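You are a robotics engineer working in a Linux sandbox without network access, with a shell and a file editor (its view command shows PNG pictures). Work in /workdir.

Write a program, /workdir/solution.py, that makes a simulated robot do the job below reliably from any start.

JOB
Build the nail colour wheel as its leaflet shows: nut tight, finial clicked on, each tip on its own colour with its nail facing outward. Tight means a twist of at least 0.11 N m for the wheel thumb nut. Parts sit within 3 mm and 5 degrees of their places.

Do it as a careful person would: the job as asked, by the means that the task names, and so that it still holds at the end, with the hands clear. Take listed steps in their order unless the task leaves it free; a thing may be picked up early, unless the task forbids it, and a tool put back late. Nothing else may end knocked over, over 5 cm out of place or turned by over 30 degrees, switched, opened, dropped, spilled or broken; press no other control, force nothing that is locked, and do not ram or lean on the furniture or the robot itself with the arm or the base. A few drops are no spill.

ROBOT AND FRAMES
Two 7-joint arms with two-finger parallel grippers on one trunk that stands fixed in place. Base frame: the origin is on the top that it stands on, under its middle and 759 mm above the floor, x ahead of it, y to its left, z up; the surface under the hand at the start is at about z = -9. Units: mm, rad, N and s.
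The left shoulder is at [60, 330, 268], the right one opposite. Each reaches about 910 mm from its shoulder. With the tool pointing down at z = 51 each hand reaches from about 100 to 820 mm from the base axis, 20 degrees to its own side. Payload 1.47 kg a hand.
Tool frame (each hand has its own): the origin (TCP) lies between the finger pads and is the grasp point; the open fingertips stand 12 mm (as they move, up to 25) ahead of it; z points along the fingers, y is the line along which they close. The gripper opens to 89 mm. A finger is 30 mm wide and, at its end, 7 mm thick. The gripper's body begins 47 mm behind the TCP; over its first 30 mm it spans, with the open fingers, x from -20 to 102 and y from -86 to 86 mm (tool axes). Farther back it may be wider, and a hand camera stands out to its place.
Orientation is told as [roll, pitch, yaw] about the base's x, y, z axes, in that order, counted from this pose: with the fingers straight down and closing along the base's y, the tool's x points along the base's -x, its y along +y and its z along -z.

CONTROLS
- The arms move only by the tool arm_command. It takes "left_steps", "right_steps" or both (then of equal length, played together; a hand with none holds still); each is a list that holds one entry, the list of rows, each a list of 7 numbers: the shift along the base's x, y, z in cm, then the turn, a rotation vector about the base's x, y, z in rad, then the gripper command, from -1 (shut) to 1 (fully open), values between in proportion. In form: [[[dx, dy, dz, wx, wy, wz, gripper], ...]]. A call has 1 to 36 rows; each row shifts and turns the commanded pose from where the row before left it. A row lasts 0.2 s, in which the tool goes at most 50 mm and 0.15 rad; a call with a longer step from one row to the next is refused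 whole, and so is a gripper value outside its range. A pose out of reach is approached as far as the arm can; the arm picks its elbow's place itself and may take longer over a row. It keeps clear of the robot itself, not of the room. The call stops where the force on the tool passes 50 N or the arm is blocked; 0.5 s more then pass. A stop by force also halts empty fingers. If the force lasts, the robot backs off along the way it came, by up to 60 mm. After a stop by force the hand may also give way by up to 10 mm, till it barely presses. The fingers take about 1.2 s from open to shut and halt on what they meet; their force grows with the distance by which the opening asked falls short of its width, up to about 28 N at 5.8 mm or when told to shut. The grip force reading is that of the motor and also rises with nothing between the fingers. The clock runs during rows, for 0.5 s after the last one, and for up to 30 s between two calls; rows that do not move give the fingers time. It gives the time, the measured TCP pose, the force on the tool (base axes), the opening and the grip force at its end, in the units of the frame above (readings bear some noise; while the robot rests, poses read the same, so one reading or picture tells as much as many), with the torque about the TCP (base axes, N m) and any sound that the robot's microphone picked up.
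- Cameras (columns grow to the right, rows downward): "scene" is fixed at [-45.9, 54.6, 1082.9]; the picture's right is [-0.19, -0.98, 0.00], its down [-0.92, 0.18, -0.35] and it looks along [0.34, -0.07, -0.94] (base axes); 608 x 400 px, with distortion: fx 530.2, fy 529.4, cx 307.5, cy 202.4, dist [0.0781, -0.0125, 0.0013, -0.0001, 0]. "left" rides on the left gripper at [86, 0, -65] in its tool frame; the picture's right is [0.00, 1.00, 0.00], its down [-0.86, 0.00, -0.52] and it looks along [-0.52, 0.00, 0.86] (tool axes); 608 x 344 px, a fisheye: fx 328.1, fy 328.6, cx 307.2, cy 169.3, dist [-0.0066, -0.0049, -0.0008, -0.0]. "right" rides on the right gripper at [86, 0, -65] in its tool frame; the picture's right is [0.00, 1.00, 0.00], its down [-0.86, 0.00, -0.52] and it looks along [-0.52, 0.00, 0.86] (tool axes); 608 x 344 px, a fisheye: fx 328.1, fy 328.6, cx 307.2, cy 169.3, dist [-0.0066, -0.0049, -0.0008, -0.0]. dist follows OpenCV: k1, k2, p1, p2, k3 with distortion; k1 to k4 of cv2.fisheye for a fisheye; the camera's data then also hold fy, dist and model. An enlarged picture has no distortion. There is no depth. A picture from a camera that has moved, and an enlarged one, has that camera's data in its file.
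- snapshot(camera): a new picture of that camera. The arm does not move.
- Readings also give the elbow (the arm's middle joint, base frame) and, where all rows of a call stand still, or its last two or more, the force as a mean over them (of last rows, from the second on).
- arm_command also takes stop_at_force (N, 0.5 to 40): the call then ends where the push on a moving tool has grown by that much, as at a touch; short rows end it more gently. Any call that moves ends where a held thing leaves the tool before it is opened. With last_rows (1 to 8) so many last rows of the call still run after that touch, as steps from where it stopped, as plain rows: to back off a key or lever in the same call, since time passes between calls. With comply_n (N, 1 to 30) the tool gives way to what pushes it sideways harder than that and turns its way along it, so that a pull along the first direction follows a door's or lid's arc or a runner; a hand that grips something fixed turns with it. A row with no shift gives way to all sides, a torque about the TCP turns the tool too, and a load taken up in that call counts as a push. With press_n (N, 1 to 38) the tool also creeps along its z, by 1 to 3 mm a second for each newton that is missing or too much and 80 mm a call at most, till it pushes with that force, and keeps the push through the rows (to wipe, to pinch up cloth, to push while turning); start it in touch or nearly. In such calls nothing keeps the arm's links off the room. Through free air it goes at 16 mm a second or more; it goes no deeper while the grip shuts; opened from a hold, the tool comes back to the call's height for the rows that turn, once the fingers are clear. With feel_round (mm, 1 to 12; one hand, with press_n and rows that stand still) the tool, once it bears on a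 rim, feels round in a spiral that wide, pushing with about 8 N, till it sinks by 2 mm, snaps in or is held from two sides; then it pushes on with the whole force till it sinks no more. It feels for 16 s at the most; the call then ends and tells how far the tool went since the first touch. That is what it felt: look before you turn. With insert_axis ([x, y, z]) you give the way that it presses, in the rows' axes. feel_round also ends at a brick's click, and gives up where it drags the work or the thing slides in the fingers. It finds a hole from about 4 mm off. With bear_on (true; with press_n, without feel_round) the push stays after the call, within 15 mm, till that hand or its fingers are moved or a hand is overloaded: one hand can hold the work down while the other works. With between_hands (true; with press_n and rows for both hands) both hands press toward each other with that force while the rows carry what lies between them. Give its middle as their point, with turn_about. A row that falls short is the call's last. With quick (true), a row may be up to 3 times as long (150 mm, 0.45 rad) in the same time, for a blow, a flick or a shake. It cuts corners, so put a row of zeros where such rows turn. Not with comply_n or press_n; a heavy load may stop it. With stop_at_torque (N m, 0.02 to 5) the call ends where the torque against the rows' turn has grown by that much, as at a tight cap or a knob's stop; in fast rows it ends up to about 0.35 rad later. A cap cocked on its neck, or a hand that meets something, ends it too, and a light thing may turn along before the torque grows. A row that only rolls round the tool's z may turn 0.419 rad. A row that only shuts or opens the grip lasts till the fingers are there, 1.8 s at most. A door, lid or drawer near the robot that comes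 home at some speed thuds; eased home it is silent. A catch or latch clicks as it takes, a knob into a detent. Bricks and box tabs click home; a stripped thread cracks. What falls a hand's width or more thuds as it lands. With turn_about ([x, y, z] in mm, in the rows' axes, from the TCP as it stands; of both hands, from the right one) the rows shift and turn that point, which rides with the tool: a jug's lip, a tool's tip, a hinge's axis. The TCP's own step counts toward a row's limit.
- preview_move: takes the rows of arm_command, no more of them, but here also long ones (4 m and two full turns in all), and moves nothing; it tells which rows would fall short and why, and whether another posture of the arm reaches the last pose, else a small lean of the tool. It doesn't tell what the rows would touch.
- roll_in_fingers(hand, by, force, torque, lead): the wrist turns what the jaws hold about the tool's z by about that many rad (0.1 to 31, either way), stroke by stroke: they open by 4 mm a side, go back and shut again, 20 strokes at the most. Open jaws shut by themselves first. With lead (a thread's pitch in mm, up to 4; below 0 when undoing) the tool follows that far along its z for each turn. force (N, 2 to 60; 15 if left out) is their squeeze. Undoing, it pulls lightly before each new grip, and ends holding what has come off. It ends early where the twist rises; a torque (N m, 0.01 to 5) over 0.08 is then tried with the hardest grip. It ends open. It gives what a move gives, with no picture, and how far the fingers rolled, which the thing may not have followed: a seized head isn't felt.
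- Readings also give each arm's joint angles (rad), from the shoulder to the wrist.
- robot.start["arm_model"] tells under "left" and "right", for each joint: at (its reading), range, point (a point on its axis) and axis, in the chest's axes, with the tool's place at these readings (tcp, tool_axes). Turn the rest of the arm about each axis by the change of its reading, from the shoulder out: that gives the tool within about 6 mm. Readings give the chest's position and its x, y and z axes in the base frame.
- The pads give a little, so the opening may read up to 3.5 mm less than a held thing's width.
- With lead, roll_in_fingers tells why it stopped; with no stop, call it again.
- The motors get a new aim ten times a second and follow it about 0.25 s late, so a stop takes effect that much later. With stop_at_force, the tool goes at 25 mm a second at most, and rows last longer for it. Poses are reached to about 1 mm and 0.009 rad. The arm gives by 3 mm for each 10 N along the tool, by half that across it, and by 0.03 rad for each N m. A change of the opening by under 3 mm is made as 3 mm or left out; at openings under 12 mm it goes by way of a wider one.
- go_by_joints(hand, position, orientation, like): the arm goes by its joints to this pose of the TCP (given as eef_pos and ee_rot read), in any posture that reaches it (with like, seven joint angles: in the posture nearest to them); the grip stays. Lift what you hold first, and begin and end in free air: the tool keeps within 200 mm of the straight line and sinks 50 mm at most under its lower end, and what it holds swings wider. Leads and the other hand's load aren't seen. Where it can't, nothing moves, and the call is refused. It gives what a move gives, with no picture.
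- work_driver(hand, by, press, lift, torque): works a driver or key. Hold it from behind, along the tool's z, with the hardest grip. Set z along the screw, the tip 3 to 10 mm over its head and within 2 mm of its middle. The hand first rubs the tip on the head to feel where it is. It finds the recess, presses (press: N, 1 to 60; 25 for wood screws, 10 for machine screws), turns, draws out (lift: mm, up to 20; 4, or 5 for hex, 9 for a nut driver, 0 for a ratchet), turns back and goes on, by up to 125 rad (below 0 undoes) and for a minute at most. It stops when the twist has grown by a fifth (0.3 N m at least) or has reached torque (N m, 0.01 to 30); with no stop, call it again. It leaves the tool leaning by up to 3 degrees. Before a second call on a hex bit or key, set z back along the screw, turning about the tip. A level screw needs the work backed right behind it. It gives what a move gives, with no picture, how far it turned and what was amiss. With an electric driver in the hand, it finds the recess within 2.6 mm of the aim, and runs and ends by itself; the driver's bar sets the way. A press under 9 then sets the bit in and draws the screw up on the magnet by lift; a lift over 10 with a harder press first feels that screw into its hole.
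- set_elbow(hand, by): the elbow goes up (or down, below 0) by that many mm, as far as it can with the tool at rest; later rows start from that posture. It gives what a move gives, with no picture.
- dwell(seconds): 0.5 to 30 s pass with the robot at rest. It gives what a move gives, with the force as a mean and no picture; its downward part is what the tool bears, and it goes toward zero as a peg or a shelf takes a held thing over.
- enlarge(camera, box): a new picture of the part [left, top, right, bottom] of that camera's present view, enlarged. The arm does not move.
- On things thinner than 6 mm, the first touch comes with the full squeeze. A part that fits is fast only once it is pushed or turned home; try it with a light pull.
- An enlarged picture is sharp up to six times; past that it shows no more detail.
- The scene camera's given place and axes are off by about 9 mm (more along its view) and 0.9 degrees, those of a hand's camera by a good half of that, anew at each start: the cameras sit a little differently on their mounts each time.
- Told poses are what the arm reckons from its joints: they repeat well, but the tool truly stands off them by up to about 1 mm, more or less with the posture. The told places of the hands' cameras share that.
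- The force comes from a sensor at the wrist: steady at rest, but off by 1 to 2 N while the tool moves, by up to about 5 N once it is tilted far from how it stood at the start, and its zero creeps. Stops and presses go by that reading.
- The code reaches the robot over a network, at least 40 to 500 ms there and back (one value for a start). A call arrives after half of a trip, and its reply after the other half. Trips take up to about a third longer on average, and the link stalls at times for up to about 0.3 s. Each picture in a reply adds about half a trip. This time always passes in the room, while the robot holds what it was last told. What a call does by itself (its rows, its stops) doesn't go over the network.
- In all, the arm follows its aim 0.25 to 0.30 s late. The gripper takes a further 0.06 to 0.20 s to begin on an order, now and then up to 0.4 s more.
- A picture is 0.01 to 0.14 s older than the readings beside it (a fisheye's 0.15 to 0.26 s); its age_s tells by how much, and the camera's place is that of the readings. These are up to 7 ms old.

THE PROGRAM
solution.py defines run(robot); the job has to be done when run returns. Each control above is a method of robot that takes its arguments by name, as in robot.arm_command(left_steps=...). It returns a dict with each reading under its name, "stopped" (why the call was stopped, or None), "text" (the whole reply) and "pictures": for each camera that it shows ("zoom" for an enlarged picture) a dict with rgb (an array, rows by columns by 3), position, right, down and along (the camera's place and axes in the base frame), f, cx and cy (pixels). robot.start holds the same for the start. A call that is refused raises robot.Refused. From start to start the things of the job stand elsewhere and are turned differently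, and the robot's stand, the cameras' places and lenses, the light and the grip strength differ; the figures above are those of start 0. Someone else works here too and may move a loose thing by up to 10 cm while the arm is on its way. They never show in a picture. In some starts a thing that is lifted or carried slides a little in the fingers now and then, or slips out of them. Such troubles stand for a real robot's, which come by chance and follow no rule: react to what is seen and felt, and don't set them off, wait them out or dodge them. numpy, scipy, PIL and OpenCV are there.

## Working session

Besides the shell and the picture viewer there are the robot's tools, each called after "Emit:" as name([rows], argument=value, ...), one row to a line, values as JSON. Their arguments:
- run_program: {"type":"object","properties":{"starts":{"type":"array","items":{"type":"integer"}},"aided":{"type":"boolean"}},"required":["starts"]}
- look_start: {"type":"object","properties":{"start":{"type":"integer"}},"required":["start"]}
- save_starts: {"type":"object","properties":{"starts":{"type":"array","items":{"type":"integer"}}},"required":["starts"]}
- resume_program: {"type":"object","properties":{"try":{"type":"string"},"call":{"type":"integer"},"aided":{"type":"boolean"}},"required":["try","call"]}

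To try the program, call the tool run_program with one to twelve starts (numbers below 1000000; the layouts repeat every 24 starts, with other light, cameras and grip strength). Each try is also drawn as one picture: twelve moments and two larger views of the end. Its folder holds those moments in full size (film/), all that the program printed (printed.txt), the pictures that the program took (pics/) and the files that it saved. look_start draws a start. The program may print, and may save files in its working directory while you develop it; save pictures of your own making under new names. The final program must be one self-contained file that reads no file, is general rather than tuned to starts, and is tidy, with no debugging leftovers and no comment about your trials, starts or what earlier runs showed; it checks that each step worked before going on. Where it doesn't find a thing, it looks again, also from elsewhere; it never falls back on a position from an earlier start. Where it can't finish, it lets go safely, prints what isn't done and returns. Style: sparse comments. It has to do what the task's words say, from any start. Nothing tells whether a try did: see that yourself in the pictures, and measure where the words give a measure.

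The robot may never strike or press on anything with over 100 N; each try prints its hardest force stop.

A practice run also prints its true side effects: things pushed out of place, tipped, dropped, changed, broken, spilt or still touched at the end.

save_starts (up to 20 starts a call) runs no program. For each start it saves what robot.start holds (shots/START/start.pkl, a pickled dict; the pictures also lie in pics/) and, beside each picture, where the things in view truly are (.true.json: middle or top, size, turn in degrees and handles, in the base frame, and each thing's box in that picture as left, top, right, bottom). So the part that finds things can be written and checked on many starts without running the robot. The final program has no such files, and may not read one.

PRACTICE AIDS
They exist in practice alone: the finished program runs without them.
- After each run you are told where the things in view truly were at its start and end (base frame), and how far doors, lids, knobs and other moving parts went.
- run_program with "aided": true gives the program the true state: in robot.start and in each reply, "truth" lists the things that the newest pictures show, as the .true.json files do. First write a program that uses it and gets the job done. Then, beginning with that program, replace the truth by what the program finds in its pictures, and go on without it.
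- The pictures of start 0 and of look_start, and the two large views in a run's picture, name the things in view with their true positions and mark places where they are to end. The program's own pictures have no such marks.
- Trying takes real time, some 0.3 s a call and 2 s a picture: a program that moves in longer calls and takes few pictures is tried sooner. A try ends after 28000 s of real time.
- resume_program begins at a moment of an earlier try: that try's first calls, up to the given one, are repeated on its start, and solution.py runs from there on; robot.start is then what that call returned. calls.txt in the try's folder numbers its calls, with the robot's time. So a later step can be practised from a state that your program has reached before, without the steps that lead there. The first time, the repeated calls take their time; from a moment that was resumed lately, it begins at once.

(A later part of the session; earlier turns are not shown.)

```bash
cd /workdir && ls dev dev/src runs && wc -l dev/src/*
```

```text
dev:
base0.py
base1.py
build.sh
collect.py
collect2.py
ed.py
exp_elbow.py
keep
lay.py
mkworlds.py
mock.py
mont.py
off.py
ortho.py
par.sh
rect.py
shapefit.py
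show.sh
src
test_close.py
test_survey.py
trace.py
worlds

dev/src:
00_geometry.py
10_shapes.py
11_parts.py
20_views.py
30_fit.py
40_arm.py
50_space.py
60_eyes.py
70_plan.py
80_hands.py
90_job.py

runs:
003_start9
004_start9
005_start9
006_start15
007_start15
008_start15
009_start15
010_start15
011_start15
012_start15
013_start15
014_start32
015_start24
015_start25
015_start26
015_start27
015_start28
015_start29
015_start30
015_start31
015_start32
015_start33
015_start34
015_start35
016_start36
016_start37
016_start38
016_start39
016_start40
016_start41
016_start42
016_start43
016_start44
016_start45
016_start46
016_start47
017_start33
017_start41
018_start33
018_start39
019_start33
019_start39
019_start45
020_start39
   94 dev/src/00_geometry.py
  111 dev/src/10_shapes.py
  112 dev/src/11_parts.py
  158 dev/src/20_views.py
  281 dev/src/30_fit.py
  184 dev/src/40_arm.py
   89 dev/src/50_space.py
  234 dev/src/60_eyes.py
  182 dev/src/70_plan.py
  232 dev/src/80_hands.py
  159 dev/src/90_job.py
 1836 total
```

```bash
cd /workdir && cat dev/src/00_geometry.py dev/src/10_shapes.py dev/src/11_parts.py
```

```text
"""Builds the nail colour wheel: collar, wheel, nut and finial on the foot, then the ten tips.

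Poses are 4x4 matrices in the base frame (mm, rad). A part's origin is the middle of its underside.
"""
import contextlib
import copy
import itertools
from collections import namedtuple

import cv2
import numpy as np
from scipy import ndimage
from scipy.optimize import linear_sum_assignment
from scipy.spatial import cKDTree
from scipy.spatial.transform import Rotation

X, Y, Z = np.eye(3)


# ---------------------------------------------------------------- geometry

def norm(v):
    return np.linalg.norm(v, axis=-1)


def unit(v):
    return v / np.maximum(norm(v), 1e-9)[..., None]


def dot(a, b):
    return np.einsum('...i,...i->...', a, b)


def wrap(angle):
    return (angle + np.pi) % (2 * np.pi) - np.pi


def ramp(value, low, high):
    return np.clip((value - low) / (high - low), 0, 1)


def around(count):
    return np.arange(count) * 2 * np.pi / count


def grid(*axes):
    return np.stack(np.meshgrid(*axes, indexing='ij'), -1).reshape(-1, len(axes)).astype(float)


def frame(position=(0, 0, 0), axes=np.eye(3)):
    pose = np.eye(4)
    pose[:3, :3], pose[:3, 3] = axes, position
    return pose


def turn(vector):
    return frame(axes=cv2.Rodrigues(np.asarray(vector, float))[0])


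def inverse(pose):
    return frame(-pose[:3, 3] @ pose[:3, :3], pose[:3, :3].T)


def place(pose, points):
    return np.asarray(points) @ pose[:3, :3].T + pose[:3, 3]


def rotation_between(a, b):
    return Rotation.from_matrix(b[:3, :3] @ a[:3, :3].T).as_rotvec()


def tilt_of(pose):
    return np.arccos(np.clip(pose[2, 2], -1, 1))


def bearing(v):
    return np.arctan2(v[1], v[0])


def segment_distance(points, a, b):
    along = np.clip((points - a) @ (b - a) / ((b - a) @ (b - a)), 0, 1)
    return norm(points - a - along[:, None] * (b - a))


def box_corners(box):
    return grid(*np.transpose(box))


class Trouble(Exception):
    """A step that did not work out."""


class NoWay(Trouble):
    """A move that could not be planned; nothing has moved."""
# ---------------------------------------------------------------- the parts' shapes

DIRECTIONS = 8
WHITE, LACQUER, GOLD, PINK, DARK, GREY = range(DIRECTIONS, DIRECTIONS + 6)


def lathe(profile, sides=36, at=(0, 0, 0)):
    """A stack of rings from (radius, height) pairs."""
    a = around(sides)
    return np.array([np.column_stack([r * np.cos(a), r * np.sin(a), np.full(sides, z)])
                     for r, z in profile]) + at


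def slab(half_x, half_y, heights):
    return np.array([[(half_x, half_y, z), (-half_x, half_y, z), (-half_x, -half_y, z), (half_x, -half_y, z)]
                     for z in heights], float)


class Shape:
    """Edges and painted spots of a thing, for matching it against pictures."""

    def __init__(self, step, profile=None):
        self.step = step
        self.profile = None if profile is None else np.array(profile, float)
        self.blade = None
        self.crease = 0.5
        self.edges = np.zeros((0, 4, 3))
        self.spots = np.zeros((0, 2, 3))
        self.paints = np.zeros(0, int)

    def add_edges(self, starts, ends, normals, other_normals):
        a, b, n, m = (v.reshape(-1, 3) for v in np.broadcast_arrays(starts, ends, normals, other_normals))
        pieces = np.ceil(norm(b - a) / self.step).astype(int)
        k = np.repeat(np.arange(len(a)), pieces)
        share = np.concatenate([(np.arange(count) + 0.5) / max(count, 1) for count in pieces])
        rows = np.stack([a[k] + (b - a)[k] * share[:, None], (b - a)[k] / pieces[k, None], n[k], m[k]], 1)
        self.edges = np.concatenate([self.edges, rows])
        points = self.edges[:, 0]
        self.middle = Z * (points[:, 2].min() + points[:, 2].max()) / 2
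        self.radius = norm(points - self.middle).max()
        self.cloud = points[np.unique(np.round(points / (1.5 * self.step)), axis=0, return_index=True)[1]]

    def add_line(self, points, normal=Z):
        points = np.asarray(points, float)
        self.add_edges(points, np.roll(points, -1, 0), normal, normal)

    def add_spots(self, points, normals, paint):
        rows = np.stack(np.broadcast_arrays(np.asarray(points, float), normals), -2).reshape(-1, 2, 3)
        self.spots = np.concatenate([self.spots, rows])
        self.paints = np.concatenate([self.paints, np.full(len(rows), paint)])

    def add_solid(self, rings, paint=None):
        ahead = np.roll(rings, -1, 1)
        faces = unit(np.cross(ahead[:-1] - rings[1:], ahead[1:] - rings[:-1]))
        cap = np.broadcast_to(Z, rings[:1].shape)
        capped = np.concatenate([-cap, faces, cap])
        self.add_edges(rings, ahead, capped[:-1], capped[1:] * 0.999)
        before = len(self.edges)
        self.add_edges(rings[:-1], rings[1:], np.roll(faces, 1, 1), faces * 0.999)
        if paint:
            self.add_spots(self.edges[before::5, 0], self.edges[before::5, 2], paint)
            for ring, normal in ((rings[0], -Z), (rings[-1], Z)):
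                self.add_spots(0.7 * ring[::3] + 0.3 * ring.mean(0), normal, paint)

    def hidden(self, points, eye):
        if self.profile is None:
            return np.zeros(len(points), bool)
        ray = points[:, None] + unit(eye - points)[:, None] * np.geomspace(1, 2 * self.radius, 20)[:, None]
        wall = np.interp(ray[..., 2], self.profile[:, 1], self.profile[:, 0], left=0, right=0)
        hidden = (np.hypot(ray[..., 0], ray[..., 1]) < wall - 0.25).any(1)
        if self.blade is not None:
            half, rim, spine = (np.interp(ray[..., 2], self.blade[:, 0], column) for column in self.blade.T[1:])
            depth = ray[..., 0] + 0.45 - spine - (rim - spine) * np.minimum((ray[..., 1] / half) ** 2, 1)
            k, j = np.nonzero(depth[:, :-1] * depth[:, 1:] < 0)
            hit = ray[k, j] + (ray[k, j + 1] - ray[k, j]) * (depth[k, j] / (depth[k, j] - depth[k, j + 1]))[:, None]
            hidden[k[abs(hit[:, 1]) < np.interp(hit[:, 2], *self.blade.T[:2], 0, 0) - 0.3]] = True
        return hidden

    def outline(self, pose, eye):
        """Visible edge pieces: their middles, their normals across the sight line, their lengths."""
        eye = place(inverse(pose), eye)
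        points, tangents, first, second = self.edges.transpose(1, 0, 2)
        a, b = dot(first, eye - points) > 0, dot(second, eye - points) > 0
        fold = dot(first, second)
        k = np.flatnonzero((a != b) | (a & ((fold < self.crease) | (fold > 0.9999))))
        k = k[~self.hidden(points[k], eye)]
        across = np.cross(tangents[k], unit(eye - points[k]))
        return place(pose, points[k]), unit(across) @ pose[:3, :3].T, norm(across)

    def patches(self, pose, eye):
        """Visible painted spots: their places, their paints, how squarely they are seen."""
        eye = place(inverse(pose), eye)
        points, normals = self.spots.transpose(1, 0, 2)
        facing = dot(normals, unit(eye - points))
        k = np.flatnonzero(facing > 0.2)
        k = k[~self.hidden(points[k], eye)]
        return place(pose, points[k]), self.paints[k], facing[k]


def turned_shape(profile, paint, bore=0, step=2, sides=36):
    shape = Shape(step, profile)
    shape.add_solid(lathe(profile, sides), paint)
    if bore:
        shape.add_line(lathe([(bore, 0)], 16)[0], -Z)
    return shape


def bored_shape(profile, bore):
    shape = turned_shape(profile, GOLD, bore)
    shape.add_line(lathe([(bore, profile[-1][1])], 16)[0])
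    return shape
TIP_BASE = [(9, 0), (9, 17.8), (6.1, 21)]
# Rows of (height, half width, x of the rims, x of the spine).
NAIL = [(21.1, 6.6, 0.5, 2.6), (26, 7.7, 0.8, 3.0), (31, 7.8, 0.8, 3.5), (36, 7.75, 0.8, 3.5),
        (41, 7.0, 0.65, 3.1), (45.5, 5.2, 0.15, 1.7), (49.5, 1.75, -0.5, 0.0)]


def tip_shape():
    """The nail's outer face looks along x."""
    shape = turned_shape(TIP_BASE, WHITE, 3.2)
    shape.blade, shape.crease = np.array(NAIL), -1
    across = np.linspace(-1, 1, 7)
    faces = np.array([np.column_stack([spine + (rim - spine) * across ** 2, across * half, np.full(7, z)])
                      for z, half, rim, spine in NAIL])
    shape.add_solid(np.concatenate([faces, faces[:, ::-1] - 0.9 * X], 1), LACQUER)
    return shape


def blank_tip_shape():
    """A tip whose turn about its own axis is not known yet."""
    shape = turned_shape(TIP_BASE, WHITE)
    for normal in np.vstack([np.eye(3), -np.eye(3)]):
        shape.add_spots(grid([0], [0], np.linspace(27, 46, 40)), normal, LACQUER)
    shape.middle, shape.radius = 24.75 * Z, 26
    return shape


def wheel_shape():
    shape = Shape(4, [(80, 0), (80, 4.9), (16, 5), (16, 22)])
    shape.add_solid(lathe([(80, 0), (80, PLATE)], 120))
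    shape.add_solid(lathe([(16, PLATE), (16, 22)], 30), WHITE)
    shape.add_line(lathe([(4.3, 22)], 16)[0])
    for spin in around(10):
        arcs = [[(r * np.cos(a), r * np.sin(a), PLATE) for a in np.linspace(-1, 1, n) * way * (np.pi / 10 - 1.5 / r)]
                for r, n, way in ((77.8, 11, 1), (36, 6, -1))]
        shape.add_line(place(turn(Z * spin), np.vstack(arcs)))
        shape.add_spots(place(turn(Z * spin), grid([48, 70], [-8, 8], [PLATE])), Z, LACQUER)
        shape.add_solid(place(turn(Z * spin), lathe([(3.1, 0), (3.1, 9.7), (1.5, 11.7)], 12, (PEG_RING, 0, PLATE))))
    return shape


def board_shape():
    shape = Shape(20)
    shape.add_line(slab(*BOARD[:2], [0])[0])
    shape.add_spots(grid(np.linspace(-360, 360, 13), [-85, 0, 85], [0]), Z, GREY)
    return shape


def leaflet_shape():
    """The card's outline, its frames and its drawings; the origin is the middle of its lower edge."""
    def on_card(points):
        return np.array(points) @ np.array([X, CARD_UP])

    shape, front = Shape(15), np.cross(X, CARD_UP)
    for normal in (front, -front):
        shape.add_line(on_card([(-210, 0), (210, 0), (210, 304), (-210, 304)]), normal)
    for x, low, high in ((201, 5.5, 272), (67, 5.5, 272), (201, 94.5, 184)):
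        shape.add_line(on_card([(-x, low), (x, low), (x, high), (-x, high)]), front)
    for x, v, width, height in ((135, 231, 22, 12), (135, 44, 24, 24), (0, 44, 28, 20), (-135, 207, 18, 10)):
        shape.add_spots(on_card([(x + width * np.cos(a), v + height * np.sin(a)) for a in around(6)]), front, LACQUER)
    shape.add_spots(on_card(grid([-190, -78, -55, 55, 80, 190], [30, 160, 215, 245])), front, WHITE)
    shape.cloud = np.vstack([on_card(grid(np.arange(-210, 211, 14), np.arange(0, 305, 12.5))),
                             on_card(grid(np.arange(-210, 211, 5), [2, 8])),
                             grid([-127, 127], [90, 135, 180], np.arange(0, 240, 30))])
    return shape


PLATE, PEG_RING, PEG_HEIGHT, POST_HEIGHT = 5.0, 64.0, 11.7, 94.0
BOARD = np.array([380.0, 100.0, 8.0])
CARD_UP = unit(np.array([0, 0.489, 0.872]))
SHAPES = {
    'foot': turned_shape([(60, 0), (60, 11.2), (56.2, 15), (4, 16), (4, 67), (3, 67.1), (3, 93), (2.1, 94)],
                         DARK, step=4, sides=60),
    'collar': bored_shape([(12, 0), (12, 30)], 4.3),
    'wheel': wheel_shape(),
    'nut': bored_shape([(7.5, 0), (7.5, 4.8), (12.75, 4.9), (12.75, 15)], 3.4),
    'finial': turned_shape([(9, 0), (9, 11.7), (12.6, 19.7), (12.1, 22.4), (8.8, 30.2), (6.5, 32)], PINK, 3.4),
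    'post': turned_shape([(3, 84), (3, 93), (2.1, 94)], None, step=0.7),
    'tip': tip_shape(),
    'blank tip': blank_tip_shape(),
    'board': board_shape(),
    'leaflet': leaflet_shape(),
}
SMALL = {'collar': GOLD, 'nut': GOLD, 'finial': PINK, 'tip': LACQUER}
# The wheel's colours, counterclockwise from above, as shares of white.
SHADES = {'yellow': (1.09, 0.97, 0.30), 'green': (0.35, 0.69, 0.44), 'teal': (0.29, 0.78, 0.79),
          'blue': (0.30, 0.45, 0.84), 'purple': (0.53, 0.34, 0.73), 'pink': (1.08, 0.70, 0.85),
          'brown': (0.48, 0.35, 0.30), 'black': (0.27, 0.27, 0.28), 'red': (0.82, 0.25, 0.27),
          'orange': (1.07, 0.55, 0.31)}
LEAFLET_ORDER = ('foot', 'collar', 'wheel', 'nut', 'finial', 'teal', 'green', 'yellow', 'orange', 'red',
                 'black', 'brown', 'pink', 'purple', 'blue')


class Part:
    def __init__(self, name, pose):
        self.name, self.pose = name, pose
        self.kind = 'tip' if name in SHADES else name
        self.shape = SHAPES[self.kind]

    @property
    def middle(self):
        return place(self.pose, self.shape.middle)

    @property
    def cloud(self):
        return place(self.pose, self.shape.cloud)

    def solids(self):
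        """Its convex pieces."""
        if self.kind not in ('foot', 'wheel'):
            return [self.cloud]
        wide = norm(self.shape.cloud[:, :2]) > 20
        return [self.cloud[wide], self.cloud[~wide]]
```

```bash
cd /workdir && cat dev/src/40_arm.py dev/src/50_space.py
```

```text
# ---------------------------------------------------------------- the arms

SHOULDER = np.array([60.0, 330.0, 268.0])
UPPER_ARM, FOREARM, WRIST_BACK, WRIST_OFFSET = 297.7, 351.2, 247.0, 76.0
OPEN = 89.0
POINT_DOWN = frame(axes=np.diag([-1.0, 1.0, -1.0]))
HAND_CAMERA = frame((86, 0, -65), np.column_stack([Y, (-0.8563, 0, -0.5165), (-0.5165, 0, 0.8563)]))
LOOK_DOWN = 0.54
Posture = namedtuple('Posture', 'links strain')


def fingertip(gap):
    """How far the fingertips stand ahead of the TCP."""
    return np.sqrt(55 ** 2 - ((gap - 17) / 2) ** 2) - 29.7


def paired(boxes):
    return np.sort(np.concatenate([boxes, np.multiply(boxes, (1, -1, 1))]), axis=1)


def finger_boxes(gap):
    """Pads, back plates and knuckles, as opposite corners in the tool's frame."""
    y, z = gap / 2, fingertip(gap)
    return paired([[(-16, y, z - 41), (16, y + 7.5, z)], [(-10, y, z - 50), (10, y + 15, z - 9)],
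                   [(-11, y, -28), (11, y + 27, -21)], [(-11, y, -35), (11, y + 38, -28)]])


def body_boxes(gap):
    """Links, body and camera, with a few millimetres to spare."""
    return np.array([*paired([[(-13, 10, -80), (13, gap / 2 + 52, -35)]]), [(-30, -56, -160), (42, 56, -45)],
                     [(-60, -22, -125), (0, 22, -80)], [(0, -22, -135), (115, 22, -60)]])


def tool_pose(position, yaw, pitch=0.0, roll=0.0):
    return frame(position) @ turn(Z * yaw) @ turn(Y * pitch) @ turn(X * roll) @ POINT_DOWN


class Arm:
    """One arm. Its free moves run in polar coordinates about the shoulder:
    (azimuth, radius, height, wrist turn, pitch, roll)."""

    def __init__(self, robot, name):
        self.robot, self.name = robot, name
        self.side = 1 if name == 'left' else -1
        self.shoulder = SHOULDER * (1, self.side, 1)
        self.camera = Camera()
        self.lens = robot.start['pictures'][name]
        self.reply = robot.start
        self.opening = OPEN
        self.aim = self.pose
        self.held = self.hold = None

    def reading(self, name):
        return np.array(self.reply[f'{self.name}_{name}'], float)

    @property
    def pose(self):
        return tool_pose(self.reading('eef_pos'), *self.reading('ee_rot')[::-1])

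    @property
    def gap(self):
        return float(self.reading('finger_gap'))

    @property
    def load(self):
        return None if self.held is None else place(self.hold, self.held.shape.cloud)

    def polar(self, pose):
        yaw, pitch, roll = Rotation.from_matrix((pose @ POINT_DOWN)[:3, :3]).as_euler('ZYX')
        offset = pose[:3, 3] - self.shoulder
        azimuth = wrap(bearing(offset) - 0.3 * self.side) + 0.3 * self.side
        return np.array([azimuth, norm(offset[:2]), pose[2, 3], wrap(yaw - azimuth - np.pi), pitch, roll])

    def here(self):
        now = self.polar(self.aim)
        joint = self.side * self.reading('joint angles')[6]
        now[3] = joint + wrap(now[3] - joint)
        return now

    def pose_at(self, polar):
        azimuth, radius, height, wrist, pitch, roll = polar
        spot = self.shoulder[:2] + radius * np.array([np.cos(azimuth), np.sin(azimuth)])
        return tool_pose((*spot, height), azimuth + wrist + np.pi, pitch, roll)

    def posture(self, pose):
        """Hand, wrist and elbow points with the elbow up, and how awkward that is; None out of reach."""
        along = pose[:3, 2]
        knuckle = place(pose, -WRIST_BACK * Z)
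        out = offset = unit((knuckle - self.shoulder) * (1, 1, 0))
        for _ in range(2):
            wrist = knuckle - WRIST_OFFSET * unit(offset - (offset @ along) * along)
            span = wrist - self.shoulder
            length = norm(span)
            if not 135 < length < 690 or span @ out < 80:
                return None
            out = unit(span * (1, 1, 0))
            bend = (UPPER_ARM ** 2 + length ** 2 - FOREARM ** 2) / (2 * UPPER_ARM * length)
            rise = np.arcsin(span[2] / length) + np.arccos(min(bend, 1))
            elbow = self.shoulder + UPPER_ARM * (np.cos(rise) * out + np.sin(rise) * Z)
            slope = np.arctan2((wrist - elbow) @ out, elbow[2] - wrist[2]) - 0.22
            offset = np.sin(slope) * out - np.cos(slope) * Z
        kink = slope - np.arctan2(along @ out, -along[2]) + 0.5 * abs(out[0] * along[1] - out[1] * along[0])
        twist = abs(wrap(bearing(pose[:3, 1]) - bearing(out) + np.pi / 2))
        if length > 622 or kink < 0.2 or twist > 2.85:
            return None
        strain = 2 * ramp(length, 250, 135) + ramp(length, 590, 622) + 2 * ramp(kink, 0.5, 0.2) + 2 * ramp(twist, 1.5, 2.9) ** 2
        return Posture(np.array([place(pose, -170 * Z), knuckle, wrist, elbow]), strain)

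    def between(self, waypoints, shift=46.0, angle=0.14):
        """Poses along polar waypoints, no more than one step apart."""
        poses = []
        for a, b in zip(waypoints, waypoints[1:]):
            d = b - a
            size = max(norm(np.array([d[0] * max(a[1], b[1]), d[1], d[2]])) / shift,
                       (np.hypot(d[0] + d[3], d[4]) + abs(d[5])) / angle)
            if size > 1e-6:
                poses += [self.pose_at(a + d * share) for share in np.linspace(0, 1, int(size) + 2)[1:]]
        return poses

    def steps(self, poses):
        grip = 2 * self.opening / OPEN - 1
        rows = [[float(v) for v in (*(b[:3, 3] - a[:3, 3]) / 10, *rotation_between(a, b), grip)]
                for a, b in zip([self.aim, *poses], poses)]
        return {f'{self.name}_steps': [rows]}

    def play(self, poses, **options):
        """Goes through the poses and comes to rest; returns why that was stopped, or None."""
        poses = poses + [poses[-1] if poses else self.aim] * 2
        for first in range(0, len(poses), 36):
            batch = poses[first:first + 36]
            self.reply = self.robot.arm_command(**self.steps(batch), **options)
            off_course = self.reply['stopped'] or 'press_n' in options or not self.is_at(batch[-1])
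            self.aim = self.pose if off_course else batch[-1]
            if self.reply['stopped']:
                return self.reply['stopped']
        return None

    def control(self, name, **arguments):
        self.reply = getattr(self.robot, name)(hand=self.name, **arguments)
        self.aim = self.pose
        return self.reply['text']

    def is_at(self, pose):
        return norm(pose[:3, 3] - self.pose[:3, 3]) < 5 and norm(rotation_between(pose, self.pose)) < 0.05

    def can_follow(self, waypoints):
        poses = self.between(waypoints, 150, 0.5)
        poses = poses[::-(len(poses) // 37 + 1)][::-1]
        try:
            return 'fall short' not in self.robot.preview_move(**self.steps(poses or [self.aim]))['text']
        except self.robot.Refused:
            return False

    def follow(self, waypoints):
        stopped = self.play(self.between(waypoints))
        if stopped or not self.is_at(self.pose_at(waypoints[-1])):
            raise Trouble(stopped or 'the arm fell short of its pose')

    def move(self, goal, step=25.0, **options):
        """Goes in a straight line; returns why that was stopped, or None."""
        shift, rotation = goal[:3, 3] - self.aim[:3, 3], rotation_between(self.aim, goal)
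        shares = np.linspace(0, 1, int(max(norm(shift) / step, norm(rotation) / 0.1)) + 2)[1:]
        return self.play([frame(self.aim[:3, 3] + shift * share, (turn(rotation * share) @ self.aim)[:3, :3])
                          for share in shares], **options)

    def grip(self, opening):
        self.opening = opening
        self.play([self.aim])

    def picture(self, box, between_fingers=False):
        reply = self.robot.enlarge(camera=self.name, box=[int(v) for v in box])
        boxes = finger_boxes(self.gap)
        if between_fingers:
            boxes[:, 0, 0] = 7
        return View(reply['pictures']['zoom'], self.camera, [place(self.pose, box_corners(b)) for b in boxes])

    def zoom(self, point, radius, between_fingers=False):
        """An enlarged picture of what lies within the radius of a point."""
        q = place(inverse(self.pose @ HAND_CAMERA @ self.camera.correction()), point)
        f, size = self.lens['f'], np.shape(self.lens['rgb'])[1::-1]
        pixel = unit(q[:2]) * np.arctan2(norm(q[:2]), q[2]) * f + (self.lens['cx'], self.lens['cy'])
        half = int(np.clip(f * np.arctan(radius / norm(q)), 51, 150))
        pixel = np.clip(np.round(pixel), half, np.subtract(size, half))
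        return self.picture([*(pixel - half), *(pixel + half)], between_fingers)
# ---------------------------------------------------------------- free space

def tube(a, b, radius, step=15):
    along = unit(np.subtract(b, a, dtype=float))
    side = unit(np.cross(along, X + 0.3 * Y + 0.1 * Z))
    heights = np.linspace(0, norm(np.subtract(b, a)), int(norm(np.subtract(b, a)) / step) + 2)
    rings = lathe([(radius, z) for z in heights], int(7 * radius / step) + 3)
    return place(frame(a, np.column_stack([side, np.cross(along, side), along])), rings.reshape(-1, 3))


# The camera mast with its bracket, and the arms' columns.
ROBOT_PIECES = [tube((0, 0, -5), (0, 0, 110), 56), tube((15, 0, 127), (-90, 0, 500), 20),
                grid(np.linspace(-100, 86, 14), np.linspace(-28, 28, 5), [100, 130]),
                *(tube((60, y, low), (60, y, high), radius) for y in (-330, 330)
                  for low, high, radius in ((0, 20, 62), (20, 200, 52), (200, 330, 80)))]


def approach(tool):
    """The way out of a grasp: in the fingers' plane, between straight up and straight back."""
    return unit(unit(Z - tool[2, 1] * tool[:3, 1]) - tool[:3, 2])


class Space:
    """What is in the way: a cloud of points above a ground of known height."""

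    def __init__(self, cloud, ground):
        self.cloud, self.ground = cloud, ground
        self.tree = cKDTree(cloud)

    def clearance(self, pose, gap, load=None):
        """The least room round the hand and its load (points in the tool's frame), up to 30 mm."""
        fingers, body = finger_boxes(gap), body_boxes(gap)
        points = place(inverse(pose), self.cloud)
        points = points[(abs(points - (28, 0, -65)) < (118, 130, 125)).all(1)]
        boxes = np.concatenate([fingers, body])[:, :, None]
        room = norm(np.maximum(np.maximum(boxes[:, 0] - points, points - boxes[:, 1]), 0)).min(initial=30)
        corners = place(pose, np.vstack([box_corners(box) for box in body]))
        room = min(room, (corners[:, 2] - self.ground(corners)).min())
        if load is not None:
            room = min(room, self.tree.query(place(pose, load), distance_upper_bound=30)[0].min())
        return room

    def cost(self, arm, pose, gap, load=None, margin=2):
        """How awkward and how tight a pose is; infinite where the arm cannot take it."""
        posture = arm.posture(pose)
        if posture is None:
            return np.inf
        links = posture.links
        spine = np.concatenate([np.linspace(a, b, n) for a, b, n in zip(links, links[1:], (3, 3, 9))])
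        if self.tree.query(spine, distance_upper_bound=80)[0].min() < 58 + margin:
            return np.inf
        room = self.clearance(pose, gap, load)
        return posture.strain + 4 * ramp(room, 14, 2) ** 2 if room >= margin else np.inf

    def allows(self, arm, pose, gap, load=None, margin=12):
        return self.cost(arm, pose, gap, load, margin) < np.inf

    def aloft(self, arm, pose, gap, load):
        """Whether the hand may travel through this pose."""
        low = place(pose, np.vstack([box_corners(finger_boxes(gap)[0])] + ([] if load is None else [load])))
        return (low[:, 2] - self.ground(low)).min() > 10 and self.allows(arm, pose, gap, load)

    def hover(self, arm, pose, gap, load, rise=60):
        """The pose from which the hand comes in to the given one, or None."""
        for distance in range(10, 150, 10):
            above = frame(approach(pose) * distance) @ pose
            if not self.allows(arm, above, gap, None, 1):
                break
            if distance >= rise and self.aloft(arm, frame(approach(pose) * -3) @ above, gap, load):
                return above
        return None

    def route(self, arm, start, goal, gap, load=None):
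        """The lowest clear way between two polar poses, as waypoints."""
        def level(polar):
            return np.array([polar[0], np.clip(polar[1], 300, 620), polar[2], polar[3], 0, 0])

        if abs(goal[3]) > 2.9:
            return None
        floor = max(start[2], goal[2])
        heights = [-1e3, *(floor + rise for rise in (0, 15, 35, 60, 90, 130, 190, 260, 340) if floor + rise < 440)]
        for height, detour in itertools.product(heights, ([], [level(start), level(goal)])):
            way = [np.array([*p[:2], max(p[2], height), *p[3:]]) for p in (start, *detour, goal)]
            across = [arm.pose_at(way[0]), *arm.between(way, 30, 0.25)]
            upright = arm.between([start, way[0]], 20) + arm.between([goal, way[-1]], 20)
            if (all(self.aloft(arm, pose, gap, load) for pose in across[::-1])
                    and all(self.allows(arm, pose, gap, load, 1) for pose in upright)):
                return [start, *way, goal]
        return None
```

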